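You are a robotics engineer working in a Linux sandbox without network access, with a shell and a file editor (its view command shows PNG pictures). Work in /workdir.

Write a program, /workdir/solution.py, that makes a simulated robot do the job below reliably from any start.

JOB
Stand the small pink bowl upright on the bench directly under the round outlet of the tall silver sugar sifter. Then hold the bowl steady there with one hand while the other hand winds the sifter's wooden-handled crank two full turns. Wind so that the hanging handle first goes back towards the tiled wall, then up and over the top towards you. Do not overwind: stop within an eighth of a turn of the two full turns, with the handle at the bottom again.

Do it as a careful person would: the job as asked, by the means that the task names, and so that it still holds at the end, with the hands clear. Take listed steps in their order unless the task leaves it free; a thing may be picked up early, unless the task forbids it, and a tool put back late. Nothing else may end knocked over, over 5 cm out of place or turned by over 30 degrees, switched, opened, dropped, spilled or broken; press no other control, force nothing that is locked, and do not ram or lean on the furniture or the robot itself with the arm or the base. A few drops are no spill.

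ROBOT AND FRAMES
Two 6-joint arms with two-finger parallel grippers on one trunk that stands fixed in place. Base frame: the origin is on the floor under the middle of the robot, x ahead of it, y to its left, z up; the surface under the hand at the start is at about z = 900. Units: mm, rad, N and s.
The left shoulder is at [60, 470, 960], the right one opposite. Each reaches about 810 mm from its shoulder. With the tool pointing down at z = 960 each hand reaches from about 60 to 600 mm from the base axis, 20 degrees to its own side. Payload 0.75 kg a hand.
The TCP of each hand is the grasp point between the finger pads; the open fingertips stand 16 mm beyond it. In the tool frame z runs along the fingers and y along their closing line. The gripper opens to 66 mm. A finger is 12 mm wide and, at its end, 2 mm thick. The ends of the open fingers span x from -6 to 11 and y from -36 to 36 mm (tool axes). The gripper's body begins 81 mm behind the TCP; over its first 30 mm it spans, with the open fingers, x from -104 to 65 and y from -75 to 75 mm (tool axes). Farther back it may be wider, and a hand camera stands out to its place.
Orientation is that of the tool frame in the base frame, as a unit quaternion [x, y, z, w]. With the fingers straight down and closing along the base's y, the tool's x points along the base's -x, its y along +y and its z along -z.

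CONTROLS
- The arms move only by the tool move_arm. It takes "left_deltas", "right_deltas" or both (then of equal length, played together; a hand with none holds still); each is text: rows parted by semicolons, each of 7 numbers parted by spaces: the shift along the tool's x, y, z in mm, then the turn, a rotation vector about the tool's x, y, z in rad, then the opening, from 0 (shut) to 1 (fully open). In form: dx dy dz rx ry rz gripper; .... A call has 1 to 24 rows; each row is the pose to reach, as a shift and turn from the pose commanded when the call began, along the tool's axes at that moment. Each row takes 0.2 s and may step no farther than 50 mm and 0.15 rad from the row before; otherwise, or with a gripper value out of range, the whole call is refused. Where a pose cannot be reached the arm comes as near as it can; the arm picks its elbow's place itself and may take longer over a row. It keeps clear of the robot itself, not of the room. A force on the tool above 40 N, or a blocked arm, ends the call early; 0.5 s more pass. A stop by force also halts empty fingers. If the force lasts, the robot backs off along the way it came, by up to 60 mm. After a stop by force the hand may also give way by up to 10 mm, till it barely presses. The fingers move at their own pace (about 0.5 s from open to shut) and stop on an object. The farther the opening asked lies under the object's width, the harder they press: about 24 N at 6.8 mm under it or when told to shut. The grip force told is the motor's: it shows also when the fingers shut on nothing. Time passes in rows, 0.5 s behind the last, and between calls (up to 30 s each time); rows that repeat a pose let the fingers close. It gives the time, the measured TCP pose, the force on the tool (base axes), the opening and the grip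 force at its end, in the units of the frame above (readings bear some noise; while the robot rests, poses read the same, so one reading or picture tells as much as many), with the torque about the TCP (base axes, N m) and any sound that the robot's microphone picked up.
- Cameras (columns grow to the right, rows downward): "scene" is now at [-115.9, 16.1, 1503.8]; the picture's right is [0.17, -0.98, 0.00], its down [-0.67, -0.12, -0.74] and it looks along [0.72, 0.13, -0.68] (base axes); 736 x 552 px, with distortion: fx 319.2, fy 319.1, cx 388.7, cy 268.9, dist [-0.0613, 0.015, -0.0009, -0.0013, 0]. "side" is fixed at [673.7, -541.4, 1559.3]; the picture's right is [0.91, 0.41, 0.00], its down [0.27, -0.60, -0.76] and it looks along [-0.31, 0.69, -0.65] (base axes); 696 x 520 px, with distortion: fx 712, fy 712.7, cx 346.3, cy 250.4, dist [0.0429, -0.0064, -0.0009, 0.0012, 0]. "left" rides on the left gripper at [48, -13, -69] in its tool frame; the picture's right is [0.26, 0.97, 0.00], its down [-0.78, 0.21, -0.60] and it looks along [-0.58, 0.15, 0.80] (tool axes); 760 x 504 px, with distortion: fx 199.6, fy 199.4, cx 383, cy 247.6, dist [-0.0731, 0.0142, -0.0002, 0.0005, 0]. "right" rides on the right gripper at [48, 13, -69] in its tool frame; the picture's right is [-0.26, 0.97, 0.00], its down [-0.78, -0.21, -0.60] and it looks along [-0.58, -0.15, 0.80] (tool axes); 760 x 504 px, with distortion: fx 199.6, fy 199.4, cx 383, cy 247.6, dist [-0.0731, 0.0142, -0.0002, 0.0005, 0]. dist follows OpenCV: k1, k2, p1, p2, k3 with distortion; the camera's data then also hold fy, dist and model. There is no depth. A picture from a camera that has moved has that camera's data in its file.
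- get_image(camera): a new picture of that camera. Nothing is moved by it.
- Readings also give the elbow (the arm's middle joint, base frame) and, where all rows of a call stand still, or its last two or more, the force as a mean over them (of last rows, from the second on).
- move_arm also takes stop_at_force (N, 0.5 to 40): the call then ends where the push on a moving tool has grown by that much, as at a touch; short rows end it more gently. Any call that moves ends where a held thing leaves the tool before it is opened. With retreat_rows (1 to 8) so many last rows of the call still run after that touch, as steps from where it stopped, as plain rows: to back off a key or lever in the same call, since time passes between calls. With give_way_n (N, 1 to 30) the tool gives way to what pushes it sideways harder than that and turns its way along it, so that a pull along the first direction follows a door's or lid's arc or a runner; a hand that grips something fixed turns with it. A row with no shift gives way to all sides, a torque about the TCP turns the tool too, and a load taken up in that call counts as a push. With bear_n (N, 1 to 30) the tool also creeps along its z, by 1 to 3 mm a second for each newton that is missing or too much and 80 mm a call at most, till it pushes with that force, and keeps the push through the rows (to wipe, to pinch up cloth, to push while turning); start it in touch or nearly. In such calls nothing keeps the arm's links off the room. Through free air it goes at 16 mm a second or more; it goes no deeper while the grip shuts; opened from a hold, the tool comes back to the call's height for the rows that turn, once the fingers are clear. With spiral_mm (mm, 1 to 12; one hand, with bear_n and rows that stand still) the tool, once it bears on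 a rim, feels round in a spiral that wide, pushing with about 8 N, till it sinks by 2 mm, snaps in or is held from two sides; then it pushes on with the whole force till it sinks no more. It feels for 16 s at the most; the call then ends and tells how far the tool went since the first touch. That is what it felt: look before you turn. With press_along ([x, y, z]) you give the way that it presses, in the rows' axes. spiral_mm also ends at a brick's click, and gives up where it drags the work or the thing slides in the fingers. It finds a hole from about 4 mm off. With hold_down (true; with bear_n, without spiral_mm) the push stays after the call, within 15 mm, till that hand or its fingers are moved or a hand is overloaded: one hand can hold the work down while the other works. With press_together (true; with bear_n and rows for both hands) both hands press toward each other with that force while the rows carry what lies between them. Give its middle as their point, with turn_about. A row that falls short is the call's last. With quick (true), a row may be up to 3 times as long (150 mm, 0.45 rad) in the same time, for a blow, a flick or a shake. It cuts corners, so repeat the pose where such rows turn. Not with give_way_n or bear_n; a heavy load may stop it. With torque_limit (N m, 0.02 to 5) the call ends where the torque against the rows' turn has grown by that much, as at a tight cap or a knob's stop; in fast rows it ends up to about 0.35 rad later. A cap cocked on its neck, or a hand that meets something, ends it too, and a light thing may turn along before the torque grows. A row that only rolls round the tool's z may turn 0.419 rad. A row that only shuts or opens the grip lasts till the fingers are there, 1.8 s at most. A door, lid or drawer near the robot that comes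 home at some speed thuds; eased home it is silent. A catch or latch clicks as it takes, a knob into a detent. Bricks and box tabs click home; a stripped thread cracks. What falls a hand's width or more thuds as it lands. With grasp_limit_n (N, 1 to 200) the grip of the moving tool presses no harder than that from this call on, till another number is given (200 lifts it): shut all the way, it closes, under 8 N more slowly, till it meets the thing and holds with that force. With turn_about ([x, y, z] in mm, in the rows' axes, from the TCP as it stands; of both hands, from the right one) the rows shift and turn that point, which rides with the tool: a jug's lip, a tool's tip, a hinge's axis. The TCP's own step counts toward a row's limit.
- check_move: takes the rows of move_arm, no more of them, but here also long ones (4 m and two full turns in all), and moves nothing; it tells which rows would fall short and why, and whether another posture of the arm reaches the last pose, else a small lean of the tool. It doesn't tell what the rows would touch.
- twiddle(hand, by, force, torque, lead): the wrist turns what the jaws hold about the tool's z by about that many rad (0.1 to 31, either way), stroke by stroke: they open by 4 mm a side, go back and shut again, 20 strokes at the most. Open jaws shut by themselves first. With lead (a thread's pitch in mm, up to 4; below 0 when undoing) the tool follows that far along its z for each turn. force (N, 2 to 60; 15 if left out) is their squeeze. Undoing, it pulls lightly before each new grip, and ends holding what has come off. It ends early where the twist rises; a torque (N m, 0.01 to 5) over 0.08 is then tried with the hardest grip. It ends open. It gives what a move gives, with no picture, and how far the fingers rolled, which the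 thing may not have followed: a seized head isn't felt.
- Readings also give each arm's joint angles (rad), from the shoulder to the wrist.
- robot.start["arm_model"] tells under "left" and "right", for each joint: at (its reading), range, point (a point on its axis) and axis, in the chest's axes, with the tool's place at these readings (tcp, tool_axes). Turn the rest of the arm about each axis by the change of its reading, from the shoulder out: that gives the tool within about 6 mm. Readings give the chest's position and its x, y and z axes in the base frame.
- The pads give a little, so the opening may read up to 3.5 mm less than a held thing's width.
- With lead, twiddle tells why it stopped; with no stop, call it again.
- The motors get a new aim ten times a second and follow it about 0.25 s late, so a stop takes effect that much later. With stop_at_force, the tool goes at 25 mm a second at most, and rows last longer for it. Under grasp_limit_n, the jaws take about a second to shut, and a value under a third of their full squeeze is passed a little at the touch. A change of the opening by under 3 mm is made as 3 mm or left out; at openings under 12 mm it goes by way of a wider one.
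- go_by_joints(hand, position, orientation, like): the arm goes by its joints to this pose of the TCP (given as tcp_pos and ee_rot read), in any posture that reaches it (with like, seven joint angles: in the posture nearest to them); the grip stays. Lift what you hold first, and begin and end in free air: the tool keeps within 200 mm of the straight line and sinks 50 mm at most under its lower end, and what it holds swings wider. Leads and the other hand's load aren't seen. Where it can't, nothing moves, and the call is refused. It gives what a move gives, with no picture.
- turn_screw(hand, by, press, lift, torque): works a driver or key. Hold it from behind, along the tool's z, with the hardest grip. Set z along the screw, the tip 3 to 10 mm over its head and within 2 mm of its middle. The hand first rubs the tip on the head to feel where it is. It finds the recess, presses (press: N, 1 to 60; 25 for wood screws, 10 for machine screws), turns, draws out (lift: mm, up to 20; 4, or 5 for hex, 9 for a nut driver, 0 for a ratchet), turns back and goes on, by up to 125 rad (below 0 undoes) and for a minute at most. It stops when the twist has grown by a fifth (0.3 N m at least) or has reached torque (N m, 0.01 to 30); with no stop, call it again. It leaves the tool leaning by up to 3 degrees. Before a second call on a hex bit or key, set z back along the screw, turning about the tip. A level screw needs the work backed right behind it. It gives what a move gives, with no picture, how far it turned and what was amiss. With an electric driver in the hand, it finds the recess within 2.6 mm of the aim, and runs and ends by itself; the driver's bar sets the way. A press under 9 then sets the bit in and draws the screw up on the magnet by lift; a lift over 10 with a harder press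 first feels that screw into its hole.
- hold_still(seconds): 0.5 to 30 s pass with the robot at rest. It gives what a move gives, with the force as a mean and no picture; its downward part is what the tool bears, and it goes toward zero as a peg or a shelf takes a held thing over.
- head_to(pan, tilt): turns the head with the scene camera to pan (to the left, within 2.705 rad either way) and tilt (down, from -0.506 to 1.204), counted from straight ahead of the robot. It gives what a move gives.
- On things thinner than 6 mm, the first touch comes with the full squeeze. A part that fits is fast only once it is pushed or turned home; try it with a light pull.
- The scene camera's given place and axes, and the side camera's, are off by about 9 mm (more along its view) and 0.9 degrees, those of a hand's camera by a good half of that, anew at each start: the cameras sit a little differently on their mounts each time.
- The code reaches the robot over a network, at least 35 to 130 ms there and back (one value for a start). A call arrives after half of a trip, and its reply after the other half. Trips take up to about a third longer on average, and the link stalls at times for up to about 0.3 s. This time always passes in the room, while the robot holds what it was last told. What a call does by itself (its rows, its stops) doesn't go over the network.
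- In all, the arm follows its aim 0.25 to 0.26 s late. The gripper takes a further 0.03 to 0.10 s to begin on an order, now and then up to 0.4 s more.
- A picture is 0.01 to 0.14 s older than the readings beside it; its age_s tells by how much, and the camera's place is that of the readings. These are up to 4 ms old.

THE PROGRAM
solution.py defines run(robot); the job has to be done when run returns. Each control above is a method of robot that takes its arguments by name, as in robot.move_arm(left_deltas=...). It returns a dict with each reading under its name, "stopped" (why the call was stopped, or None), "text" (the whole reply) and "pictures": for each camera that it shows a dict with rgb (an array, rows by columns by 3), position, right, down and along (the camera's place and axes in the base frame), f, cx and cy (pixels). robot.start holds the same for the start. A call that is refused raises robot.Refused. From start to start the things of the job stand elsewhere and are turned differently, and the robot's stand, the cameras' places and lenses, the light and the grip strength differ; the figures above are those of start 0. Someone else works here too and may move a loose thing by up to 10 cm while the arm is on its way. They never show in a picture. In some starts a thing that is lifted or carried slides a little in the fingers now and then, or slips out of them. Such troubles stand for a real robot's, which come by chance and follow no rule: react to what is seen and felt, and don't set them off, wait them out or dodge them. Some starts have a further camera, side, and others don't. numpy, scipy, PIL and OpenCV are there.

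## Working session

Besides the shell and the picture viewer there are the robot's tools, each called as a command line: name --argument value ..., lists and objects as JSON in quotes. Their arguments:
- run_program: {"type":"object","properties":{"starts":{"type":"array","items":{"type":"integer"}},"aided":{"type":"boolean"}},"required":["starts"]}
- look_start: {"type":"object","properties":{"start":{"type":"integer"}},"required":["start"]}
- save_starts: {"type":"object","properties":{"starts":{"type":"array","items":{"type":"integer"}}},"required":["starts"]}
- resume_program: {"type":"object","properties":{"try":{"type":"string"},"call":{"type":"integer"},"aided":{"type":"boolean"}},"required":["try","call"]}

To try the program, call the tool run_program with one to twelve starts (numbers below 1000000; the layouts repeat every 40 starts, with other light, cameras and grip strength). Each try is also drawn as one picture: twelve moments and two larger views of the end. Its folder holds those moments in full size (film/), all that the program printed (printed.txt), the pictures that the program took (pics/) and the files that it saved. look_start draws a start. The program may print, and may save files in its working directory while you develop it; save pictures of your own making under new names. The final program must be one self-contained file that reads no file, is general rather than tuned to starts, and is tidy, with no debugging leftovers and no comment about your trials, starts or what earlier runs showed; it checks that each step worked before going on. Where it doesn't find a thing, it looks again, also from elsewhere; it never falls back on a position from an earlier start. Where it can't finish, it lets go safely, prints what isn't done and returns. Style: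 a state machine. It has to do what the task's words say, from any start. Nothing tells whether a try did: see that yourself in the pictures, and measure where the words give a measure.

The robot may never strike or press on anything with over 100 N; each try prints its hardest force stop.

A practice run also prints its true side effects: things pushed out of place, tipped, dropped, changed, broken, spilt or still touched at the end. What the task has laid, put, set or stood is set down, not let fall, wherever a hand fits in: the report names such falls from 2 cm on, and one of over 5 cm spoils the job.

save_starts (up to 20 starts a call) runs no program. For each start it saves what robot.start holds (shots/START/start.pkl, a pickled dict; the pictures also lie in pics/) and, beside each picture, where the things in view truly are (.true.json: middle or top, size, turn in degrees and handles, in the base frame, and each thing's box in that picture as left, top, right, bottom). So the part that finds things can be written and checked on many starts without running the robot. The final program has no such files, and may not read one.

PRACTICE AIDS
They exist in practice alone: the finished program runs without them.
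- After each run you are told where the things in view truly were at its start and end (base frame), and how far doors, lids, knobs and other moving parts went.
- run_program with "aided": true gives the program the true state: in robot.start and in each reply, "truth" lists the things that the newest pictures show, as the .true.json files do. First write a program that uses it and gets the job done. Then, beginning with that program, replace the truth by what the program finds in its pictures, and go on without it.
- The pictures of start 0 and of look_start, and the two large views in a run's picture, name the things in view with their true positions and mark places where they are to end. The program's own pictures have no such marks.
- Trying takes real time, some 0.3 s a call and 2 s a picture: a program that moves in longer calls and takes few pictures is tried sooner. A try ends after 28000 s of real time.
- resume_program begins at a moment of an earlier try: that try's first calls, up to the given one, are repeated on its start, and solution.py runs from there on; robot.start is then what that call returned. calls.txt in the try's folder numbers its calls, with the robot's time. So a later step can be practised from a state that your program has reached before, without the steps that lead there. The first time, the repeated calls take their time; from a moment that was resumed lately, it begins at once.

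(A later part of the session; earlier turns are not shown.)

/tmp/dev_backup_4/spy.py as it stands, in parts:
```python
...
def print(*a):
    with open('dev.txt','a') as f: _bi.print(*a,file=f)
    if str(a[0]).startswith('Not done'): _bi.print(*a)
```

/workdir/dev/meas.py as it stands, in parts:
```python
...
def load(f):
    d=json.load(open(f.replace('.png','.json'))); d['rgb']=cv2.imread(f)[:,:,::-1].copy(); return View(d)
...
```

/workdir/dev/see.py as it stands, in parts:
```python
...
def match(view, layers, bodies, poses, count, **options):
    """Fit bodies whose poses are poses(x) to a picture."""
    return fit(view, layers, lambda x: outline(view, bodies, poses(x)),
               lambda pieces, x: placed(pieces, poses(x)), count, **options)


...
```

```bash
cd /workdir && cat dev/stroke.py; cat dev/bowl.py
```

```text
class Stroke:
    """Postures that carry the handle round with the elbow parked, so that only the wrist lifts.

    The hand hangs down over the near half of the circle, straightens towards the far point and
    bends up behind the handle to the top. There it has to let go and bend down again.
    Angles of the crank are in degrees from the bottom, from TOP - 360 to TOP.
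    """

    TOP = 192.0
    CLEAR = -180.0

    def __init__(self, arm, spot, elbow=None):
        self.arm, self.spot, self.elbow = arm, spot, elbow
        out = spot + AXLE - arm.shoulder
        self.far = 90 + np.degrees(np.arctan2(out[2], out[0]))
        self.overlap = self.spare(self.circle(self.far, HANDLE_END))
        self.beyond = 0 if self.overlap > -8.5 else sum(
            self.spare(self.circle(self.far + angle, HANDLE_END)) < -4.5 for angle in range(37))
        self.wrists = np.arange(-1.75, 1.75, 0.02)
        low, high = arm.straight + np.interp(self.overlap, [0, 25], [0.16, 0.25]), 1.7
        for _ in range(12 if elbow is None else 0):
            self.elbow = (low + high) / 2
            if max(self.span(w) for w in self.wrists[50:95:2]) > self.distance(self.far):
                low = self.elbow
            else:
                high = self.elbow
        self.spans = np.array([self.span(w) for w in self.wrists])

    def spare(self, point):
        """By how much the fingertips can reach past a point."""
        return self.arm.reach + FINGERTIP - np.linalg.norm(point - self.arm.shoulder)

    def circle(self, angle, y):
        a = np.radians(angle)
        return self.spot + AXLE + [CRANK_RADIUS * np.sin(a), y, -CRANK_RADIUS * np.cos(a)]

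    def point(self, angle, aside=0.0):
        """Where the TCP aims: on the handle, nearer its end where reach is short, or (aside 1) clear of it."""
        y = HANDLE_END + np.interp(angle, [-20, 70], [28, np.clip(0.5 * self.overlap + 4, 3, 22)])
        return self.circle(angle, y + aside * (self.CLEAR - y))

    def distance(self, angle, aside=0.0):
        return np.linalg.norm(self.point(angle, aside) - self.arm.shoulder)

    def bent(self, wrist):
        roll, offsets = 0.4 * np.tanh((wrist / 0.6) ** 3), self.arm.offsets
        return np.array([0.6, 0.6, self.elbow, roll - offsets[3], wrist - offsets[4], 1.57])

    def span(self, wrist):
        return np.linalg.norm(self.arm.forward(self.bent(wrist))[0] - self.arm.shoulder)

    def wrist(self, angle, aside):
        top, distance = self.spans.argmax(), self.distance(angle, aside)
        shortest, longest = self.distance(self.far - 180), self.distance(self.far)
        distance -= (longest - self.spans[top]) * (max(0.0, distance - shortest) / (longest - shortest)) ** 4
        part = slice(top + 1) if angle > self.far else slice(None, top - 1, -1)
        return np.interp(distance, self.spans[part], self.wrists[part])

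    def posture(self, angle, aside=0.0):
        return self.pointed(self.wrist(angle, aside), self.point(angle, aside))

    def lifting(self, angle, shoulder):
        """The posture with the shoulder no higher than it is, for it is too weak to lift the crank."""
        q = self.posture(angle)
        target = self.arm.forward(q)[0]
        for _ in range(6 if q[1] < shoulder else 0):
            q[1] = shoulder
            tcp, axes, jacobian, _ = self.arm.forward(q)
            q[[0, 4]] += np.linalg.solve(axes.T[:2] @ jacobian[:3, [0, 4]], axes.T[:2] @ (target - tcp))
            q[5] += np.arctan(axes[1, 1] / axes[1, 0])
        return q

    def pointed(self, wrist, target):
        """With this wrist bend, the TCP on the line from the shoulder to the target."""
        arm, q, free = self.arm, self.bent(wrist), [0, 1]
        target = arm.shoulder + unit(target - arm.shoulder) * self.span(wrist)
        lowest = arm.limits[1, 1] - 0.04
        for step in range(14):
            if step == 6 and q[1] > lowest:
                q[1], free = lowest, [0, 2, 4]
            tcp, axes, jacobian, _ = arm.forward(q)
            q[free] += np.linalg.lstsq(jacobian[:3, free], target - tcp, rcond=None)[0]
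            q[5] += np.arctan(axes[1, 1] / axes[1, 0])
        return q

    def flip(self, angle, aside):
        """Postures from wrist up to wrist down, in a plane beside the handle's end."""
        target, path = self.point(angle, aside) - self.arm.shoulder, []
        for wrist in np.linspace(self.wrist(angle, aside), self.wrist(angle - 360, aside), 7)[1:]:
            stretch = np.sqrt((self.span(wrist) ** 2 - target[1] ** 2) / (target[0] ** 2 + target[2] ** 2))
            path.append(self.pointed(wrist, self.arm.shoulder + target * [stretch, 1, stretch]))
        return path

    def at_hub(self, tilt, aside=0.0, depth=3.0):
        """The posture with the fingertips on the hub's end, tilted about the axle by `tilt` degrees.

        The wrist bends sideways and sweeps a cone, so that the elbow can stay parked.
        """
        target = self.spot + AXLE + LEFT * (HUB_END + 2.5 + aside * (self.CLEAR - HUB_END))
        q, free = np.array([0.5, 1.0, self.elbow, 1.3, 0.4 + 0.4 * aside, 0.2]), [0, 1, 3, 4, 5]

        def miss(q):
            tcp, axes = self.arm.forward(q)[:2]
            closing = 200 * axes[:, 1]
            return np.r_[tcp + axes @ [5, 0, FINGERTIP - depth] - target, closing[1],
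                         closing @ heading(0, 90 - self.far - tilt)]

        for _ in range(30):
            slopes = np.array([miss(q + 1e-4 * np.eye(6)[j]) - miss(q) for j in free]) / 1e-4
            q[free] -= np.linalg.solve(slopes @ slopes.T + 100 * np.eye(5), slopes @ miss(q))
        return q

    def share(self, q, angle):
        """How squarely a pad faces the way that the handle goes, from -1 to 1."""
        return heading(0, -angle) @ self.arm.forward(q)[1][:, 1]

    def push(self, q, angle):
        """The force, mostly across the pads, that drives the crank with one newton."""
        share = self.share(q, angle)
        return (self.arm.forward(q)[1][:, 1] * share + 0.25 * heading(0, -angle)) / (share * share + 0.25)

    def angle_of(self, position, near):
        """The crank angle, close to `near`, that goes with a place of the TCP."""
        x, _, z = position - self.spot - AXLE
        return near + (np.degrees(np.arctan2(x, -z)) - near + 180) % 360 - 180


FLARE = np.radians(7.0)
RESTING_HEIGHT = BOWL_HEIGHT + 13
RIM_POSTURE = [0.6, 0.3, 1.5, -0.4, 0.8, -2.6]
HAND = np.array([[x, y, z] for xs, ys, zs in (((40, 60), (-22, -4), (-62, -82)),
                                              ((0, 22), (-75, -40, 0, 40, 75), (-81,)),
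                                              ((30,), (-30, 0, 30), (-130, -190)))
                 for x in xs for y in ys for z in zs], float)


def rim_pose(arm, foot, dip):
    """TCP and tool axes for a pinch on the left side of the rim, with the hand's camera on top."""
    out = foot - arm.shoulder
    azimuth = np.degrees(np.arctan2(out[1], out[0])) + 16 * np.sign(arm.shoulder[1])
    side, along = heading(azimuth + 90), heading(azimuth, dip)
    closing = UP * np.sin(FLARE) - side * np.cos(FLARE)
    return (foot + side * 38.5 - heading(azimuth) * 2 + UP * (BOWL_HEIGHT - 3),
            tool_frame(along - closing * (along @ closing), closing))


def rest_posture(arm, foot, elbow=None, lift=0.0, away=0.0):
    """Angles that lay the fingertips on the near rim, with the arm stretched or its elbow as given.

    The wrist raises them by `lift` mm. With `away` 1 the hand looks on from above and beside, with more from farther.
    """
    out = (foot - arm.shoulder) * [1, 1, 0]
    azimuth, short = np.degrees(np.arctan2(out[1], out[0])), max(32, np.linalg.norm(out) - arm.reach + 11)
    q, _ = arm.solve(foot - short * unit(out) + RESTING_HEIGHT * UP,
                     tool_frame(heading(azimuth, 12), heading(azimuth + 90)),
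                     [abs(np.radians(azimuth)), 1.1, 0.7, 0, 0.2, 0] - arm.offsets)
    if elbow is not None:
        rise = arm.forward(q)[2][2]
        q[1:3] += (elbow - q[2]) * np.array([-rise[2] / rise[1], 1])
    return q + [0.08 * away, -0.135 * min(away, 1), 0, 0, 0.255 * min(away, 1) - lift / arm.hand_length, 0]


def clearance(arm, position, frame, spot):
    """The least distance of the hand from the sifter's drum and hanging crank."""
    x, y, z = (HAND * [1, np.sign(arm.shoulder[1]), 1] @ frame.T + position - spot).T
    beside, below = np.hypot(x, y) - np.interp(z, [225, 330], [52, 62]), 166 - z
    drum = np.where((beside > 0) & (below > 0), np.hypot(beside, below), np.maximum(beside, below))
    handle = np.linalg.norm([x, y - np.clip(y, -127, -64), z - 115], axis=0) - 12
    bar = np.linalg.norm([x, y + 60, z - np.clip(z, 115, 200)], axis=0) - 7
    return min(drum.min(), handle.min(), bar.min())


def choose_dip(arm, feet, spot, dips, margin):
    """The steepest dip at which the hand reaches a bowl at all these feet, clear of the sifter."""
    choices = []
    for dip in dips:
        poses = [rim_pose(arm, foot, dip) for foot in feet]
        solved = [arm.solve(*pose, RIM_POSTURE) for pose in poses]
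        if all(miss < 1 for _, miss in solved):
            room = min(clearance(arm, position + 10 * UP, frame, spot) for position, frame in poses)
            bend = min(q[2] for q, _ in solved)
            choices.append((min(room - margin, 0) + 20 * min(bend - 0.95, 0), dip))
    return max(choices)[1] if choices else None
```

```bash
cd /workdir && cat dev/core.py
```

```text
"""Stand the pink bowl under the sugar sifter, hold it there and wind the crank two turns.

The head's camera finds the sifter and the bowl roughly, by fitting models of them to the edges in
its picture. The hands' cameras refine that, correct the arms' readings and follow the crank.
The left hand pinches the bowl's rim, carries it under the outlet and keeps hold of it. The right
hand takes the handle from its end and leads it round, taking it anew at the top of each turn.
Lengths are in mm and in the base frame; angles of the crank are in degrees, those of joints in rad.
"""

import cv2
import numpy as np
from scipy.spatial import ConvexHull
from scipy.spatial.transform import Rotation

UP = np.array([0.0, 0.0, 1.0])
LEFT = np.array([0.0, 1.0, 0.0])
FULL_GAP = 66.0
FINGERTIP = 15.0
BENCH = 900.0


def unit(v):
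    return np.asarray(v, float) / np.linalg.norm(v)


def turn(rotvec):
    return cv2.Rodrigues(np.asarray(rotvec, float))[0]


def rotvec(matrix):
    return Rotation.from_matrix(matrix).as_rotvec()


def tool_frame(along, closing):
    """Tool axes as columns, for fingers that point `along` and shut on `closing`."""
    z = unit(along)
    y = unit(closing - z * (closing @ z))
    return np.column_stack([np.cross(y, z), y, z])


def heading(azimuth, dip=0.0):
    """Unit vector at an azimuth, dipping below the level (degrees)."""
    a, d = np.radians([azimuth, dip])
    return np.array([np.cos(a) * np.cos(d), np.sin(a) * np.cos(d), -np.sin(d)])


class Arm:
    """One arm: kinematics, and moves that allow for its sag and friction."""

    JOINTS = [0, 1, 3, 4, 5, 6]
    # Per joint: yield (rad / N m), sag (rad / N m of weight), friction (rad, rad / N m).
    YIELD = 1 / np.array([180.0, 208.0, 370.0, 60.0, 87.0, 30.0])
    SAG = np.array([0, 2.7, 1.3, 0, 5.0, 0]) / 1000
    DRAG = np.array([2.5, 12.0, 9.5, 0, 5.0, 0]) / 1000
    LOAD_DRAG = np.array([0.85, 0.85, 0, 0, 0, 0]) / 1000

    def __init__(self, rig, side):
        self.rig, self.side = rig, side
        model, chest = rig.robot.start["arm_model"][side], np.array(rig.now["chest position"])
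        self.home = np.array(model["at"])[self.JOINTS]
        self.limits = np.array(model["range"])[self.JOINTS]
        self.points = np.array(model["point"])[self.JOINTS] + chest
        self.axes = np.array([unit(model["axis"][j]) for j in self.JOINTS])
        self.tcp = np.array(model["tcp"]) + chest
        self.tool = Rotation.from_matrix(np.array(model["tool_axes"]).T).as_matrix()
        self.shoulder = self.points[1]
        upper, fore = self.points[2] - self.points[1], self.points[4] - self.points[2]
        self.wrist_reach = np.linalg.norm(upper) + np.linalg.norm(fore)
        self.hand_length = np.linalg.norm(self.tcp - self.points[4])
        self.reach = self.wrist_reach + self.hand_length
        self.straight = self.home[2] - np.arccos(unit(upper) @ unit(fore))
        self.offsets, self.bias = np.zeros(6), 0.0
        self.opening = min(self.gap, FULL_GAP)
        self.resync()

    @property
    def reading(self):
        return (np.array(self.rig.now[self.side + "_tcp_pos"]),
                Rotation.from_quat(self.rig.now[self.side + "_ee_rot"]).as_matrix())

    @property
    def position(self):
        return self.truly(*self.reading)[0]

    @property
    def frame(self):
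        return self.truly(*self.reading)[1]

    @property
    def angles(self):
        return np.array(self.rig.now[self.side + "_joint angles"])[self.JOINTS]

    @property
    def gap(self):
        return self.rig.now[self.side + "_finger_gap"]

    def truly(self, position, axes):
        """Where a thing on the hand is, allowing for the joints' offsets, given where it is read to be."""
        read, true = self.forward(self.angles - self.offsets), self.forward(self.angles)
        lean = true[1] @ read[1].T
        return true[0] + lean @ (position - read[0]), lean @ axes

    def resync(self):
        """Take the measured pose as the commanded one, as the robot does after a stop."""
        self.sent = self.reading
        self.goal = self.angles
        self.way = np.zeros(6)
        self.trim = np.zeros(3)

    def forward(self, q):
        """TCP, tool axes, Jacobian and joint places when the joints read q."""
        r, t, points, axes = np.eye(3), np.zeros(3), [], []
        for point, axis, angle in zip(self.points, self.axes, q + self.offsets - self.home):
            points.append(r @ point + t)
            axes.append(r @ axis)
            step = turn(axes[-1] * angle)
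            r, t = step @ r, step @ (t - points[-1]) + points[-1]
        tcp, points, axes = r @ self.tcp + t, np.array(points), np.array(axes)
        return tcp, r @ self.tool, np.vstack([np.cross(axes, tcp - points).T, axes.T]), points

    def solve(self, position, frame, seed):
        """Elbow-up angles near `seed` for a pose, and by how many mm they miss it."""
        q, weight = np.array(seed, float), np.array([1, 1, 1, 200, 200, 200.0])
        low, high = self.limits[:, 0] + 0.03, self.limits[:, 1] - 0.03
        low[2] = self.straight + 0.04
        for _ in range(50):
            tcp, axes, jacobian, _ = self.forward(q)
            miss = weight * np.r_[position - tcp, rotvec(frame @ axes.T)]
            jacobian = jacobian * weight[:, None]
            step = np.linalg.solve(jacobian.T @ jacobian + 25 * np.eye(6), jacobian.T @ miss)
            q = np.clip(q + step * min(1.0, 0.3 / (abs(step).max() + 1e-9)), low, high)
            if np.linalg.norm(miss) < 0.05:
                break
        return q, np.linalg.norm(miss)

    def aim(self, q, push=np.zeros(3)):
        """Make q the goal. Returns the angles to command so that the arm rests there, pushing with `push` (N)."""
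        moving = abs(q - self.goal) > 5e-4
        self.way, self.goal = np.where(moving, np.sign(q - self.goal), self.way), q
        if moving[1] != moving[2]:
            self.way[1:3] = np.where(moving[1:3], 1, 0.5) * self.way[1 if moving[1] else 2]
        tcp, _, jacobian, points = self.forward(q)
        weight = np.zeros(6)
        for last, kg, place in ((1, 0.8, (points[1] + points[2]) / 2),
                                (2, 1.1, (points[2] + points[4]) / 2),
                                (4, 1.1, 0.6 * points[4] + 0.4 * tcp)):
            torque = (np.cross(place - points, UP * kg * 9.81e-3) * jacobian[3:].T).sum(1)
            weight[:last + 1] += torque[:last + 1]
        work = jacobian[:3].T @ push / 1000
        drag = self.DRAG + self.LOAD_DRAG * abs(weight + work)
        lead = self.SAG * weight + self.YIELD * work + self.way * drag + self.bias * np.eye(6)[1]
        return np.clip(q + lead, *self.limits.T)

    def pose(self, angles):
        """The pose that the robot reads at these angles."""
        return self.forward(angles - self.offsets)[:2]

    @property
    def too_high(self):
        """By how much the shoulder has to go down to bring the outstretched hand to its goal."""
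        return (self.goal - self.angles)[1:3] @ [1, 0.5]

    def learn(self, part=0.35):
        """Allow for a part of what the outstretched arm sags by."""
        self.bias = np.clip(self.bias + part * self.too_high, -0.03, 0.02)

    def level(self):
        """In free air: correct the shoulder until the outstretched hand is at the height of its goal."""
        for _ in range(3):
            if abs(self.too_high) > 0.005:
                self.way[1] = np.sign(self.too_high)
                self.learn(0.8)
                self.go(self.goal)

    def park(self, way):
        """Leave the shoulder where it is, held by its friction: from about to rise (-1) to about to sink (1)."""
        self.goal = np.r_[self.goal[0], self.angles[1], self.goal[2:]]
        self.way[1:3] = way

    def go(self, q, push=np.zeros(3)):
        """Go to the angles q by the joints, which settles the elbow even at full stretch. False if stopped."""
        angles = self.aim(q, push)
        pose = self.pose(angles)
        try:
            reply = self.rig.call("go_by_joints", hand=self.side, position=pose[0].tolist(),
                                  orientation=Rotation.from_matrix(pose[1]).as_quat().tolist(),
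                                  like=np.insert(angles, 2, 0).tolist())
        except self.rig.robot.Refused as refusal:
            print("   REFUSED go", refusal)  #dbg
            return self.send([pose])
        self.sent = pose
        note_go(self, angles)  #dbg
        if reply["stopped"]:
            self.resync()
        return not reply["stopped"]

    def swing(self, q, tries=2):
        """Go a long way by the joints, with another try after a stop.

        Near full stretch, shoulder and elbow turning against each other read as a great force,
        so there they take turns, the one that lifts first.
        """
        self.trim = np.zeros(3)
        for _ in range(tries):
            change, path = q - self.goal, [self.goal]
            for step in np.linspace(self.goal, q, int(max(abs(change[2]) / 0.25, abs(change).max() / 0.6)) + 2)[1:]:
                if change[1] * change[2] < -1e-3 and min(step[2], path[-1][2]) < 0.85:
                    path.append(np.where(np.arange(6) == (1 if change[1] > 0 else 2), path[-1], step))
                path.append(step)
            if all(self.go(step) for step in path[1:]):
                return True
        return False

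    def row(self, pose):
        position, frame = self.sent
        values = [*(frame.T @ (pose[0] - position)), *rotvec(frame.T @ pose[1]), self.opening / FULL_GAP]
        return " ".join("%.4f" % v for v in values)

    def send(self, poses, **options):
        """Command these poses, one a row. False if the robot stopped on the way."""
        rows, last = [], self.sent
        for pose in poses:
            shift, spin = pose[0] - last[0], rotvec(last[1].T @ pose[1])
            parts = int(max(np.linalg.norm(shift) / 48, np.linalg.norm(spin) / 0.145)) + 1
            rows += [(last[0] + shift * k / parts, last[1] @ turn(spin * k / parts))
                     for k in range(1, parts + 1)]
            last = pose
        for first in range(0, len(rows), 24):
            batch = rows[first:first + 24]
            text = "; ".join(self.row(pose) for pose in batch)
            reply = self.rig.call("move_arm", **{self.side + "_deltas": text}, **options)
            self.sent = batch[-1]
            if reply["stopped"]:
                self.resync()
                return False
        return True

    def bend(self, angle):
        """Bend the wrist alone."""
        return self.send([self.pose(self.aim(self.goal + angle * np.eye(6)[4]))])

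    def line(self, position, frame, stride=20.0):
        """Move the TCP straight to a pose. A stretched arm, whose friction reads as a force, may try again."""
        for _ in range(3):
            start, axes = self.forward(self.goal)[:2]
            shift, spin = position + self.trim - start, rotvec(axes.T @ frame)
            steps, poses = int(max(np.linalg.norm(shift) / stride, np.linalg.norm(spin) / 0.1)) + 1, []
            for part in np.arange(1, steps + 1) / steps:
                q, _ = self.solve(start + shift * part, axes @ turn(spin * part), self.goal)
                poses.append(self.pose(self.aim(q)))
            if self.send(poses):
                return True
            if "force" not in self.rig.now["stopped"] or self.angles[2] > 1.15:
                break
        return False

    def settle(self, position, frame, within=2.0, stride=20.0):
        """Move straight to a pose and correct until the readings agree with it."""
        for _ in range(4):
            if not self.line(position, frame, stride):
                return False
            miss = position - self.position
            if np.linalg.norm(miss) < within:
                break
            self.trim = np.clip(self.trim + 0.8 * miss, -15, 15)
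        return np.linalg.norm(miss) < 3 * within + 4

    def grip(self, gap, force=None):
        """Open or shut the fingers where the hand is."""
        self.opening = gap
        options = {} if force is None else {"grasp_limit_n": force}
        return self.send([self.sent] * 2, **options)


class Rig:
    """The robot with its newest readings."""

    def __init__(self, robot):
        self.robot, self.now = robot, robot.start
        self.left, self.right = Arm(self, "left"), Arm(self, "right")

    def call(self, name, **arguments):
        reply = getattr(self.robot, name)(**arguments)
        self.now = {**self.now, **reply}
        return reply
```

```bash
cd /workdir && cat dev/see.py; cat dev/spy.py; cat dev/held.py
```

```text
class View:
    """A picture, freed of its distortion, with maps of its edges by direction."""

    WAYS = 12

    def __init__(self, picture):
        rgb, self.focal = picture["rgb"], picture["f"]
        self.position = np.array(picture["position"], float)
        self.axes = Rotation.from_matrix(
            np.array([picture[k] for k in ("right", "down", "along")]).T).as_matrix()
        lens = np.array([[self.focal, 0, picture["cx"]],
                         [0, picture.get("fy", self.focal), picture["cy"]], [0, 0, 1]])
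        self.size = np.array(rgb.shape[1::-1]) + 60
        ideal = np.array([[self.focal, 0, self.size[0] / 2], [0, self.focal, self.size[1] / 2], [0, 0, 1]])
        maps = cv2.initUndistortRectifyMap(lens, np.array(picture.get("dist", [0.0] * 5)), None, ideal,
                                           tuple(int(n) for n in self.size), cv2.CV_32FC1)
        self.rgb = cv2.remap(rgb.astype(np.float32), *maps, cv2.INTER_LINEAR, borderMode=cv2.BORDER_REPLICATE)
        self.seen = cv2.remap(np.ones(rgb.shape[:2], np.uint8), *maps, cv2.INTER_NEAREST) > 0
        self.seen[[0, -1]] = self.seen[:, [0, -1]] = False
        self.white = np.percentile(self.rgb[self.seen].mean(1), 85)
        self.log = cv2.GaussianBlur(np.log(self.rgb + 0.12 * self.white), (0, 0), 0.9)
        black = cv2.GaussianBlur(self.rgb.max(2), (0, 0), 1.5) < 0.22 * self.white
        self.dark = cv2.dilate(black.astype(np.uint8), np.ones((5, 5))) > 0

    def project(self, points):
        local = (points - self.position) @ self.axes
        return local[..., :2] / np.maximum(local[..., 2:], 5) * self.focal + self.size / 2

    def lookup(self, image, pixels, layer=None):
        u, v = np.moveaxis(np.clip(np.rint(pixels), 0, self.size - 1).astype(int), -1, 0)
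        return image[v, u] if layer is None else image[layer, v, u]

    def directions(self, ends):
        """Which map of edges goes with each piece of a line, given by the pixels of its ends."""
        way = ends[..., 1, :] - ends[..., 0, :]
        return np.rint(np.arctan2(way[..., 0], -way[..., 1]) / np.pi * self.WAYS).astype(int) % self.WAYS

    def edges(self, image, hidden=None):
        """For each direction of a normal, how clearly an edge lies at each pixel (0 to 1)."""
        gx, gy = (cv2.Sobel(image, -1, *order, scale=0.125) for order in ((1, 0), (0, 1)))
        xx, xy, yy = (gx * gx).sum(2), (gx * gy).sum(2), (gy * gy).sum(2)
        floor = 0.02 ** 2 + 0.8 * cv2.GaussianBlur(xx + yy, (0, 0), 2.5)
        unknown = ~self.seen if hidden is None else ~self.seen | hidden
        layers = []
        for a in np.arange(self.WAYS) * np.pi / self.WAYS:
            c, s = np.float32([np.cos(a), np.sin(a)])
            across = c * c * xx + 2 * c * s * xy + s * s * yy
            layer = np.maximum(across - 5 * (xx + yy - across), 0) / (0.5 * (xx + yy) + floor)
            layers.append(np.where(unknown, np.float32(0.15), np.minimum(layer, 1)))
        return layers


def fit(view, layers, outline, place, count, blurs=(4, 3, 2, 1.5, 1, 0.7, 0.5, 0.5), tries=6000):
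    """Fit a model's edges to a picture by drawing its parameters ever more narrowly.

    The `count` parameters are in units of their expected spread. outline(x) gives the edges in
    sight, as short pieces, and place(pieces, x) puts these where the parameters x say.
    Returns the best parameters, the mean clearness of the edges there and the covariance that is left.
    """
    random = np.random.default_rng(0)
    best, spread, kept = np.zeros(count), 1.3 * np.eye(count), np.zeros((1, count))
    for blur in blurs:
        pieces = outline(best)
        ends = view.project(place(pieces, best))
        if len(ends) < 20:
            return best, 0.0, np.eye(count)
        pixels, layer = ends.mean(1), view.directions(ends)
        slopes = np.stack([view.project(place(pieces, best + 0.1 * step)).mean(1) - pixels
                           for step in np.eye(count)]).astype(np.float32) * 10
        maps = np.stack([cv2.GaussianBlur(m, (0, 0), blur) for m in layers])
        drawn = kept[random.integers(len(kept), size=tries)] + random.normal(size=(tries, count)) @ spread
        drawn[:len(kept)] = kept
        shift = (drawn - best).astype(np.float32)
        u, v = (np.clip(shift @ slopes[..., k] + np.float32(pixels[:, k] + 0.5), 0, view.size[k] - 1)
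                .astype(np.int32) for k in (0, 1))
        clearness = maps[layer, v, u].mean(1)
        order = np.argsort(0.004 / (1 + 0.4 * blur) * (drawn ** 2).sum(1) - clearness)
        kept, best = drawn[order[:40]], drawn[order[0]]
        spread = 0.55 * np.linalg.cholesky(np.cov(kept.T) + 1e-6 * np.eye(count)).T
    normals = (ends[:, 1] - ends[:, 0]) @ [[0, 1], [-1, 0]]
    effects = (slopes * normals).sum(2) / (np.linalg.norm(normals, axis=1) + 1e-6)
    knowledge = (effects * maps[layer, v[order[0]], u[order[0]]]) @ effects.T / 30
    return kept[:10].mean(0), float(clearness[order[0]]), np.linalg.inv(np.eye(count) + knowledge)


def chain(corners, step):
    """A line through corners, cut into short pieces."""
    points = [p for a, b in zip(corners[:-1], corners[1:])
              for p in np.linspace(a, b, int(np.linalg.norm(np.subtract(b, a)) / step) + 2)[:-1]]
    points = np.array(points + [corners[-1]], float)
    return np.stack([points[:-1], points[1:]], 1)


FINGER_EDGE = [[16.9, 11.8, -16.0], [10.7, -0.4, 14.0], [0.0, 0.0, 14.0], [-8.0, 0.0, -26.0]]


def camera_offset(view, position, frame, gap):
    """How far (tool axes) a hand's camera sits from its stated place, by where it sees the fingers."""
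    edge = chain(FINGER_EDGE, 1.5) + [0, gap / 2, 0]
    pieces = np.vstack([edge, edge * [1, -1, 1]])
    shade = np.minimum(view.rgb.max(2, keepdims=True) / view.white, 0.5).repeat(3, 2)
    layers = view.edges(cv2.GaussianBlur(0.5 * shade, (0, 0), 0.9))
    x, clearness, _ = fit(view, layers, lambda x: pieces, lambda p, x: position + (p - 4.5 * x) @ frame.T, 3,
                          blurs=(6, 4, 3, 2, 1.5, 1, 0.7, 0.5), tries=3000)
    return 4.5 * x if clearness > 0.5 else np.zeros(3)


class Solid:
    """A convex body: the edges that it shows to an eye, and the points that it hides."""

    def __init__(self, points, step=4.0):
        hull = ConvexHull(points)
        self.normals, self.offsets = hull.equations[:, :3], hull.equations[:, 3]
        pieces, faces = [], []
        for face, (corners, beside) in enumerate(zip(hull.simplices, hull.neighbors)):
            for k, other in enumerate(beside):
                if other > face and self.normals[face] @ self.normals[other] < 0.9999:
                    pieces.append(chain(points[np.delete(corners, k)], step))
                    faces += [(face, other)] * len(pieces[-1])
        self.pieces, self.faces = np.vstack(pieces), np.array(faces)
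        self.sharp = (self.normals[self.faces[:, 0]] * self.normals[self.faces[:, 1]]).sum(1) < 0.5

    def edges(self, eye):
        facing = (self.normals @ eye + self.offsets > 0)[self.faces].sum(1)
        return self.pieces[(facing == 1) | (self.sharp & (facing == 2))]

    def hides(self, eye, points):
        start, rate = self.normals @ eye + self.offsets + 0.3, (points - eye) @ self.normals.T + 1e-9
        enter = np.where(rate < 0, -start / rate, 0).max(1)
        leave = np.where(rate > 0, -start / rate, 1).min(1)
        return enter < np.minimum(leave, 1)


RING = np.array([[np.cos(a), np.sin(a)] for a in np.arange(48) * np.pi / 24])


def turned(*profile, step=4.0):
    """An upright round body from (radius, height) pairs."""
    return Solid(np.array([[*(r * p), z] for r, z in profile for p in RING]), step)


def peg(radius, y0, y1, z, step):
    return Solid(np.array([[radius * c, y, z + radius * s] for y in (y0, y1) for c, s in RING[::2]]), step)


def block(xs, ys, zs):
    return Solid(np.array([[x, y, z] for x in xs for y in ys for z in zs], float))


# The sifter about the spot on the bench under its outlet, the crank about its axle, the bowl about its foot.
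AXLE = np.array([0.0, 0.0, 200.0])
CRANK_RADIUS, HANDLE_END, HUB_END = 85.0, -127.0, -67.4
SIFTER = [turned((49.4, 225), (62, 330)), turned((51.7, 166), (51.7, 225)),
          block((50, 144), (-16, 16), (187, 212)), block((112, 144), (-16, 16), (11, 187)),
          block((93.5, 198.6), (-78, 78), (0, 11))]
CRANK = [peg(11.8, HANDLE_END, -64, -CRANK_RADIUS, 1.5), peg(10, HUB_END, -52, 0, 3.0),
         block((-7, 7), (-63, -57), (-CRANK_RADIUS, 0))]
BOWL_RADIUS, BOWL_HEIGHT = 41.1, 56.0
BOWL = [turned((24.6, 0), (33.0, 9), (37.7, 21.4), (BOWL_RADIUS, BOWL_HEIGHT - 1), step=2.0)]


def outline(view, bodies, poses, first=0):
    """The edges in sight of each body (a list of solids) from the first on, in that body's own frame."""
    found = []
    for body, (axes, origin) in zip(bodies[first:], poses[first:]):
        pieces = np.vstack([solid.edges((view.position - origin) @ axes) for solid in body])
        points = pieces.mean(1) @ axes.T + origin
        shown = view.lookup(view.seen, view.project(points))
        for other, (other_axes, other_origin) in zip(bodies, poses):
            for solid in other:
                shown &= ~solid.hides((view.position - other_origin) @ other_axes,
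                                      (points - other_origin) @ other_axes)
        found.append(pieces[shown])
    return found


def placed(pieces, poses):
    return np.vstack([part @ axes.T + origin for part, (axes, origin) in zip(pieces, poses)])


def match(view, layers, bodies, poses, count, **options):
    """Fit bodies whose poses are poses(x) to a picture."""
    return fit(view, layers, lambda x: outline(view, bodies, poses(x)),
               lambda pieces, x: placed(pieces, poses(x)), count, **options)


def sifter_poses(spot, angle, tilt=np.eye(3)):
    """Poses of the sifter and its crank."""
    return [(tilt, spot), (tilt @ turn(-LEFT * np.radians(angle)), spot + tilt @ AXLE)]


def bench_grid(xs, ys, step):
    return np.array([[x, y, BENCH] for x in np.arange(*xs, step) for y in np.arange(*ys, step)])


def search_sifter(view):
    """The spot under the outlet from a picture of the whole bench, and how clear the match is."""
    layers = view.edges(view.log, view.dark)
    maps = np.stack([cv2.GaussianBlur(m, (0, 0), 1.5) for m in layers])
    shifts = np.vstack([bench_grid((-60, 60), (-60, 60), 5.0) + (z - BENCH) * UP for z in (-16, 0, 16)])
    found = []
    for middle in bench_grid((520, 800), (-300, 350), 120.0):
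        poses = sifter_poses(middle, 0)
        pieces = placed(outline(view, [SIFTER, CRANK], poses), poses)[::2]
        scores = view.lookup(maps, view.project(pieces.mean(1) + shifts[:, None]),
                             view.directions(view.project(pieces))).mean(1)
        found.append((scores.max(), middle + shifts[scores.argmax()]))
    fits = []
    for _, spot in sorted(found, key=lambda f: -f[0])[:3]:
        def poses(x):
            return sifter_poses(spot + x[:3] * [12, 6, 10], 0, turn(x[3:] * 0.012))
        x, clearness, _ = match(view, layers, [SIFTER, CRANK], poses, 6, blurs=(2, 1.5, 1, 0.7, 0.5), tries=2500)
        fits.append((clearness, poses(x)[0][1]))
    clearness, spot = max(fits, key=lambda f: f[0])
    return spot, clearness


def bowl_layers(view):
    """Edge maps that favour the bowl's outline, and how pink each pixel is beside the bench's wood."""
    log = np.log(cv2.GaussianBlur(view.rgb, (0, 0), 1.0) + 2)
    pixels = view.project(bench_grid((330, 760), (-300, 400), 6.0))
    samples = view.lookup(log, pixels)[view.lookup(view.seen & ~view.dark, pixels)]
    low, high = np.percentile(samples[:, 1], [45, 85])
    wood = np.median(samples[(samples[:, 1] >= low) & (samples[:, 1] <= high)], 0)
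    red, green, blue = np.moveaxis(log - wood, 2, 0)
    tint = red - green - 0.25 * (red - blue)
    pink = np.interp(tint, [0.02, 0.08, 0.22, 0.34], [0, 1, 1, -0.5]).astype(np.float32)
    pink[view.dark | ~view.seen] = np.nan
    return view.edges(np.dstack([view.log, 2 * np.clip(tint, -0.02, 0.14)]), view.dark), pink


def pinkness(view, pink, rims):
    """By how much the picture is pinker just inside these rims than outside them, where they show."""
    ring = np.c_[RING, np.zeros(len(RING))]
    rings = [view.lookup(pink, view.project(rims[:, None] + ring * r)) for r in (36, 22, 56)]
    inner, middle, outer = (np.nansum(r, 1) / (np.isfinite(r).sum(1) + 6) for r in rings)
    return 0.7 * inner + 0.3 * middle - np.maximum(outer, 0)


def search_bowl(view, spots):
    """The foot of the bowl, standing at or near one of the spots; its axes; how clear and how pink it is."""
    layers, pink = bowl_layers(view)
    rims = spots + BOWL_HEIGHT * UP
    scores = pinkness(view, pink, rims)
    order = np.argsort(-scores)[:400]
    ring = np.c_[RING, np.zeros(len(RING))] * BOWL_RADIUS
    ends = view.project(rims[order, None, None] + np.stack([ring, np.roll(ring, 1, 0)], 1))
    maps = np.stack([cv2.GaussianBlur(m, (0, 0), 2.0) for m in layers])
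    scores = scores[order] + 2 * view.lookup(maps, ends.mean(2), view.directions(ends)).mean(1)
    rim = rims[order[scores.argmax()]]

    def poses(x):
        leaning = turn(np.radians(3) * np.r_[x[3:], 0])
        return [(leaning, rim - leaning[:, 2] * BOWL_HEIGHT + 5 * x[:3])]

    x, clearness, _ = match(view, layers, [BOWL], poses, 5, tries=3000)
    axes, foot = poses(x)[0]
    return foot, axes, clearness, pinkness(view, pink, (foot + axes[:, 2] * BOWL_HEIGHT)[None])[0]


class Eye:
    """A hand's camera.

    From its pictures of the sifter it learns, as a Kalman filter, where the spot under the outlet
    is and by how much the arm's joints are off their readings.
    """

    JOINT_DOUBT = np.radians([1.2, 1.2, 1.5, 4.0, 2.0, 3.0])
    DRIFT = np.diag(np.r_[np.radians([0.1, 0.1, 0.1, 0.3, 0.2, 0.3]), 0.3, 0.3, 0.3] ** 2)
    PLAY = np.diag(np.r_[2.5, 2.5, 2.5, np.radians([0.9, 0.9, 0.9])] ** 2)

    def __init__(self, arm):
        self.arm = arm
        self.offset = camera_offset(View(arm.rig.robot.start["pictures"][arm.side]), *arm.reading, arm.gap)
        self.spot = self.seen = self.doubt = self.view = self.layers = None
        self.lean = np.eye(3)

    def expect(self, spot, doubt):
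        self.spot = self.seen = spot
        self.doubt = np.diag(np.r_[self.JOINT_DOUBT, doubt, doubt, doubt] ** 2)

    def look(self):
        arm = self.arm
        view = View(arm.rig.call("get_image", camera=arm.side)["pictures"][arm.side])
        view.position, view.axes = arm.truly(view.position + arm.reading[1] @ self.offset, view.axes)
        self.view, self.layers = view, view.edges(view.log, view.dark)
        return view

    def sight(self, angle, slack):
        """Fit the sifter in the newest picture, its crank near this angle. False if it doesn't show."""
        arm, view, pivot = self.arm, self.view, self.arm.position
        effect = np.c_[-arm.forward(arm.angles)[2], np.eye(6, 3)]
        doubt = self.doubt + self.DRIFT
        expected = effect @ doubt @ effect.T + self.PLAY
        spread = np.linalg.cholesky(expected)

        def poses(x):
            shift, lean = spread[:3] @ x[:6], turn(spread[3:] @ x[:6])
            return sifter_poses(pivot + lean @ (self.spot + shift - pivot), angle + slack * x[6], lean)

        x, clearness, left = match(view, self.layers, [SIFTER, CRANK], poses, 7,
                                   blurs=(5, 4, 3, 2.5, 2, 1.5, 1, 0.7, 0.5, 0.5), tries=8000)
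        lean, seen = poses(x)[0]
        note_sifter(self, seen, lean, angle + slack * x[6], clearness, spread @ x[:6])  #dbg
        if clearness < 0.33:
            return False
        gain = doubt @ effect.T @ np.linalg.inv(expected)
        change, frame = gain @ spread @ x[:6], arm.frame
        self.doubt = doubt - gain @ (expected - spread @ left[:6, :6] @ spread.T) @ gain.T
        arm.offsets, self.spot = arm.offsets + change[:6], self.spot + change[6:]
        swing = arm.frame @ frame.T
        view.position, self.seen = (arm.position + swing @ (p - pivot) for p in (view.position, seen))
        view.axes, self.lean = swing @ view.axes, swing @ lean
        return True

    def crank_scores(self, angles):
        """How well the crank's edges show in the newest picture at each of these angles."""
        view, scores = self.view, []
        maps = np.stack([cv2.GaussianBlur(m, (0, 0), 1.5) for m in self.layers])
        for angle in angles:
            poses = sifter_poses(self.seen, angle, self.lean)
            ends = view.project(placed(outline(view, [SIFTER, CRANK], poses, 1), poses[1:]))
            ends = ends[~view.lookup(view.dark, ends.mean(1))]
            scores.append((view.lookup(maps, ends.mean(1), view.directions(ends)).sum() + 2) / (len(ends) + 20))
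        return np.array(scores)


import pickle as _pk, os as _os, time as _time
np.set_printoptions(precision=1, suppress=True, linewidth=220)
VERBOSE=False; TRUE={}; SPY=[None]
class Spy:
    """development only: records every reply"""
    def __init__(s, robot):
        s.r=robot; s.start=robot.start; s.Refused=robot.Refused; s.log=[('start',{}, {k:v for k,v in robot.start.items() if k!='pictures'})]
        SPY[0]=s; TRUE.update(things(robot.start)); s.states={}
    def __getattr__(s, name):
        def f(**k):
            r=getattr(s.r,name)(**k); d={a:b for a,b in r.items() if a!='pictures'}
            d['cams']={c:{a:b for a,b in p.items() if a!='rgb'} for c,p in r.get('pictures',{}).items()}
            s.log.append((name,k,d)); TRUE.update(things(r))
            if r.get('stopped'): print('   STOP call',len(s.log)-1,r['stopped'][:150])
            return r
        return f
    def save(s): _pk.dump(s.log,open('log.pkl','wb')); _pk.dump(s.states,open('states.pkl','wb'))
def things(r):
    return {a['name']:a for a in r.get('truth',[]) or []}
def _n(): return len(SPY[0].log)-1
def _true(name,key): return TRUE.get(name,{}).get(key)
def _paint(view,sets,tag):
    im=np.clip(view.rgb[:,:,::-1]*(200/view.white),0,255).astype(np.uint8)
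    f='ov_%03d.jpg'%_n()
    if _os.path.exists(f): im=cv2.imread(f)
    for pts,c in sets:
        for u,v in view.project(pts.mean(1)): cv2.circle(im,(int(round(u)),int(round(v))),1,c,-1)
    cv2.imwrite(f,im)
def _plain(o): return {k:v for k,v in o.__dict__.items() if k not in ('rig','arm','left','right','left_eye','right_eye','stroke','hand','eye','eyes','view','layers') and not callable(v)}
def note_state(job,state):
    if state.__name__!='wind': print('== %s  call %d t=%.0f'%(state.__name__,_n(),job.rig.now['time_s']))
    import copy
    SPY[0].states[(_n(),state.__name__)]=copy.deepcopy({k:(None if o is None else _plain(o)) for k,o in (('job',job),('left',job.left),('right',job.right),('left_eye',job.left_eye),('right_eye',job.right_eye),('stroke',job.stroke))})
    SPY[0].save()
def note_sifter(eye,seen,lean,angle,clearness,z):
    if clearness==0: return
    S=_true('sugar sifter stand','top'); view=eye.view
    poses=sifter_poses(seen,angle,lean); pts=placed(outline(view,[SIFTER,CRANK],poses),poses); _paint(view,[(pts,(0,255,0))],'s')
    SPY[0].states[(_n(),'sifterview')]=dict(position=view.position,axes=view.axes,prior=eye.spot,found=seen,lean=lean,angle=angle,true=_true('sugar sifter crank','now'))
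    eye.note='%s z %s %s clear %.2f n %d spot %s'%(eye.arm.side[0],np.round(z[:3]),np.degrees(z[3:]),clearness,len(pts),np.round(eye.spot if S is None else eye.spot-np.array(S)))
    if eye.arm.side=='left': print('  %d'%_n(),eye.note)
def note_crank(job,angle):
    eye=job.right_eye
    print('  %d'%_n(),getattr(eye,'note',''),'angle',None if angle is None else '%.0f score %.2f'%(angle,eye.crank_scores([angle])[0]),'(true %s)'%_true('sugar sifter crank','now'))
def note_bowl(job,view,foot,axes,clearness,pink):
    B=_true('small bowl','centre'); poses=[(axes,foot)]; _paint(view,[(placed(outline(view,[BOWL],poses),poses),(255,255,0))],'b')
    c=foot+axes[:,2]*56-28*UP; SPY[0].states[(_n(),'bowlview')]=dict(position=view.position,axes=view.axes,prior=job.bowl,found=c,true=B,tilt=_true('small bowl','tilt'))
    print('  %d bowl %s tilt %.0f clear %.2f pink %.2f | tilt %s err %s | gap %.1f'%(_n(),np.round(c),np.degrees(np.arccos(axes[2,2])),clearness,pink,_true('small bowl','tilt'),None if B is None else np.round(c-np.array(B)),job.left.gap))
def note_go(arm,a):
    if VERBOSE and arm.side=='right' and a[2]<0.9: print('          go %d goal'%_n(),np.round(arm.goal*1000),'err',np.round((arm.angles-arm.goal)*1000),'lead %.0f bias %.0f way %.0f'%(1000*(a-arm.goal)[1],1000*arm.bias,arm.way[1]),'f',np.round(arm.rig.now['right_force']))
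def note_wind(job):
    arm=job.right; p=job.stroke.point(job.angle-job.laps); R=arm.frame; loc=R.T@(p-arm.position); ax=R.T@LEFT; k=-loc[0]/ax[0]
    print('       phase %.0f lag %.0f open %.0f gap %.1f | handle y %.0f side %.1f depth %.1f | f %s q %s'%(job.phase,job.phase+job.laps-job.angle,arm.opening,arm.gap,p[1]-job.stroke.spot[1]+k,loc[1],-(loc[2]+k*ax[2]),np.round(job.rig.now['right_force']),np.round(arm.angles*100)))
def resume(robot, run, call, name):
    """development only: the Job at a moment of an earlier try"""
    log=_pk.load(open('/workdir/runs/%s/log.pkl'%run,'rb'))[:call+1]; now={}
    for n,k,d in log: now.update(d); TRUE.update(things(d))
    now.update({k:v for k,v in robot.start.items() if v is not None and k!='pictures'})
    now['pictures']=_pk.load(open('/workdir/shots/0/start.pkl','rb'))['pictures']; now['arm_model']=log[0][2]['arm_model']
    spy=Spy(robot); spy.start=now; spy.log=list(log); job=Job(spy)
    st=_pk.load(open('/workdir/runs/%s/states.pkl'%run,'rb'))[(call,name)]
    for k,o in (('job',job),('left',job.left),('right',job.right),('left_eye',job.left_eye),('right_eye',job.right_eye)): o.__dict__.update(st[k])
    if st['stroke'] is not None: job.stroke=Stroke(job.right,st['stroke']['spot']); job.stroke.__dict__.update(st['stroke'])
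    return spy,job
import builtins as _bi
def print(*a):
    with open('dev.txt','a') as f: _bi.print(*a,file=f)
    if str(a[0]).startswith('Not done'): _bi.print(*a)
import sys,glob,pickle,numpy as np
for d in sorted(glob.glob('/workdir/runs/%s*'%sys.argv[1])):
    log=pickle.load(open(d+'/log.pkl','rb')); st=pickle.load(open(d+'/states.pkl','rb'))
    a=[c for c,n in st if n=='face_crank']; b=[c for c,n in st if n=='let_go']
    if not a: continue
    T={}; rows=[]
    for i,(n,k,r) in enumerate(log):
        T.update({t['name']:t for t in r.get('truth',[]) or []})
        if 'small bowl' in T and 'sugar sifter stand' in T: rows.append((i,*(np.array(T['small bowl']['centre'])-T['sugar sifter stand']['top']-[0,0,28]),T['small bowl'].get('tilt',0)))
    R={int(r[0]):np.array(r[1:]) for r in rows}
    print(d.split('/')[-1],'hold start',R[a[0]],'hold end',R[b[0]],'final',R[len(log)-1])
```

```bash
cd /workdir && cat > dev/misses.py <<'E'
import sys,glob,pickle,re,numpy as np
np.set_printoptions(precision=0,suppress=True,linewidth=200)
F=[];P=[]
for run in sys.argv[1:]:
  for d in sorted(glob.glob('/workdir/runs/%s*'%run)):
    try: log=pickle.load(open(d+'/log.pkl','rb'))
    except Exception: continue
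    T={};R={}
    for i,(n,k,r) in enumerate(log):
        T.update({t['name']:t for t in r.get('truth',[]) or []})
        if 'small bowl' in T and 'sugar sifter stand' in T: R[i]=((np.array(T['sugar sifter stand']['top'])-T['small bowl']['centre'])[:2],T['small bowl'].get('tilt',0))
    if not R: continue
    out=[];state=None
    for l in open(d+'/dev.txt'):
        if l.startswith('=='): state=l.split()[1]
        m=re.match(r'\s+(\d+) bowl .*clear ([\d.]+).*gap ([\d.]+)',l)
        if m: c=int(m.group(1)); cl=float(m.group(2)); g=float(m.group(3))
        if l.startswith('miss'):
            v=np.array(l[l.index('[')+1:l.index(']')].split(),float)[:2]
            e=v-R[c][0]
            if np.linalg.norm(v)<30:
                out.append('%s true%s err%s t%.0f c%.2f g%.0f'%(state[0].upper(),R[c][0],e,R[c][1],cl,g)); (F if state=='check_bowl' else P).append(e)
    print(d.split('/')[-1],' | '.join(out),'END',R[len(log)-1][0])
for n,A in(('free',F),('pinched',P)):
    A=np.array(A); np.set_printoptions(precision=1); print(n,len(A),A.mean(0),A.std(0),np.linalg.norm(A,axis=1).max())
E
python dev/misses.py 035 036 038 039
```

```text
035_start191 C true[-2. -2.] err[-0.  1.] t0 c0.58 g66 | H true[-2.  1.] err[0. 2.] t1 c0.56 g66 END [-2.  1.]
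035_start231 C true[ 1. -1.] err[ 0. -1.] t0 c0.65 g66 | H true[2. 2.] err[-5.  3.] t2 c0.51 g66 | H true[ 5. -3.] err[1. 1.] t2 c0.57 g66 END [ 4. -1.]
035_start31 C true[-1.  0.] err[0. 2.] t0 c0.66 g66 | H true[-2.  4.] err[-7.  4.] t0 c0.39 g66 | H true[ 6. -1.] err[-6.  2.] t0 c0.44 g66 END [ 8. -1.]
035_start71 C true[ 3. -2.] err[-0.  0.] t0 c0.65 g66 | H true[ 6. -1.] err[-4.  1.] t1 c0.51 g66 END [ 6. -2.]
036_start41 C true[-1. -2.] err[-2.  0.] t0 c0.59 g30 | H true[ 0. -2.] err[-2.  2.] t0 c0.38 g8 END [-1. -1.]
036_start44 C true[-3. -7.] err[-1.  0.] t0 c0.58 g30 | H true[-4.  1.] err[-2.  1.] t0 c0.39 g3 | H true[ 1. -1.] err[-2. -1.] t1 c0.40 g3 END [ 1. -2.]
036_start45 C true[-3. -6.] err[-0. -1.] t0 c0.60 g30 | H true[ 4. -7.] err[-0.  0.] t3 c0.39 g4 | H true[ 2. -1.] err[-1.  0.] t2 c0.37 g4 END [ 1. -1.]
036_start46 C true[-3. -7.] err[-1. -3.] t0 c0.56 g30 | H true[-1. -2.] err[ 0. -1.] t0 c0.36 g7 END [-2.  0.]
036_start53 C true[-4. -3.] err[-0. -2.] t0 c0.53 g30 | H true[-12.   4.] err[-1. -2.] t0 c0.38 g4 | H true[1. 3.] err[-1.  0.] t0 c0.36 g4 END [4. 2.]
036_start54 C true[ 3. -6.] err[-1. -0.] t0 c0.62 g30 | H true[ 7. -9.] err[-0.  2.] t0 c0.33 g4 | H true[ 1. -2.] err[-2.  3.] t0 c0.34 g4 END [2. 0.]
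036_start58 C true[-5.  1.] err[-0.  0.] t0 c0.62 g31 | H true[ 1. -1.] err[-1. -1.] t1 c0.37 g3 END [ 0. -2.]
036_start61 C true[-4. -8.] err[-1. -2.] t0 c0.55 g30 | H true[-1. -2.] err[-2.  2.] t2 c0.38 g7 END [-2. -1.]
036_start66 C true[4. 0.] err[-1. -2.] t0 c0.65 g30 | H true[2. 0.] err[-2.  0.] t0 c0.43 g9 END [0. 1.]
036_start74 C true[1. 2.] err[-1.  0.] t0 c0.60 g30 | H true[4. 2.] err[-3.  4.] t3 c0.40 g5 | H true[-2. -4.] err[-4.  6.] t3 c0.40 g4 END [ 1. -2.]
036_start76 C true[-10.  -6.] err[-2. -0.] t0 c0.68 g30 | H true[-8.  2.] err[-2.  0.] t0 c0.43 g4 | H true[ 0. -1.] err[-2.  1.] t2 c0.45 g4 END [ 3. -2.]
036_start79 C true[0. 0.] err[-2. -1.] t0 c0.61 g30 | H true[-1. -2.] err[-2. -1.] t1 c0.38 g4 END [-2. -1.]
038_start84 C true[ 6. -4.] err[ 0. -2.] t0 c0.54 g30 | H true[ 5. -5.] err[-2.  0.] t0 c0.36 g4 | H true[ 2. -2.] err[-3.  2.] t0 c0.36 g4 END [2. 0.]
038_start88 C true[ 0. -2.] err[-3.  3.] t0 c0.48 g30 | H true[ 0. -1.] err[-3.  4.] t0 c0.37 g4 END [ 0. -1.]
039_start1003 C true[-5.  4.] err[-1. -1.] t0 c0.62 g30 | H true[1. 3.] err[-7.  7.] t4 c0.42 g3 | H true[ 8. -7.] err[-7.  8.] t3 c0.44 g3 END [  9. -12.]
039_start1008 C true[-1. -4.] err[-1.  0.] t0 c0.63 g31 | H true[ 3. -2.] err[-0.  0.] t4 c0.39 g5 END [ 0. -1.]
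039_start1013 C true[-2. -1.] err[-1.  1.] t0 c0.59 g30 | H true[-2. -1.] err[-1.  0.] t0 c0.34 g9 END [-2.  0.]
039_start1020 C true[ 0. -6.] err[-1. -1.] t0 c0.62 g30 | H true[ 2. -3.] err[-1. -1.] t2 c0.41 g8 END [3. 0.]
039_start1023 C true[-4.  0.] err[-0. -0.] t0 c0.62 g30 | H true[-2.  1.] err[-1. -1.] t1 c0.43 g7 END [-2.  1.]
039_start1026 C true[0. 0.] err[-1. -0.] t0 c0.63 g30 | H true[-1.  0.] err[-0. -0.] t0 c0.44 g10 END [-1.  1.]
039_start1027 C true[1. 1.] err[-2. -0.] t0 c0.63 g30 | H true[-1.  1.] err[-2. -1.] t1 c0.41 g9 END [-9. -2.]
039_start1032 C true[-2. -3.] err[-4.  2.] t0 c0.47 g30 | H true[-7.  4.] err[-1. -2.] t2 c0.38 g3 | H true[-1.  1.] err[-2. -0.] t0 c0.37 g3 END [1. 2.]
039_start1033 C true[-1. -6.] err[-0. -0.] t0 c0.67 g30 | H true[ 4. -5.] err[-6.  5.] t3 c0.39 g4 END [ 4. -6.]
039_start1043 C true[0. 1.] err[-1. -2.] t0 c0.60 g30 | H true[ 6. -4.] err[-1.  1.] t0 c0.37 g4 | H true[1. 0.] err[-2.  0.] t0 c0.36 g4 END [ 1. -7.]
039_start1060 C true[-3.  0.] err[-1. -3.] t0 c0.65 g30 | H true[ 3. -1.] err[-0. -2.] t1 c0.40 g4 END [ 2. -2.]
039_start1063 C true[-1. -2.] err[-1.  0.] t0 c0.63 g30 | H true[ 0. -2.] err[-1. -1.] t1 c0.45 g9 END [-1. -2.]
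free 30 [-1.  -0.3] [0.9 1.3] 4.465422712353221
pinched 42 [-2.2  1.2] [2.  2.3] 10.141498903022176
```

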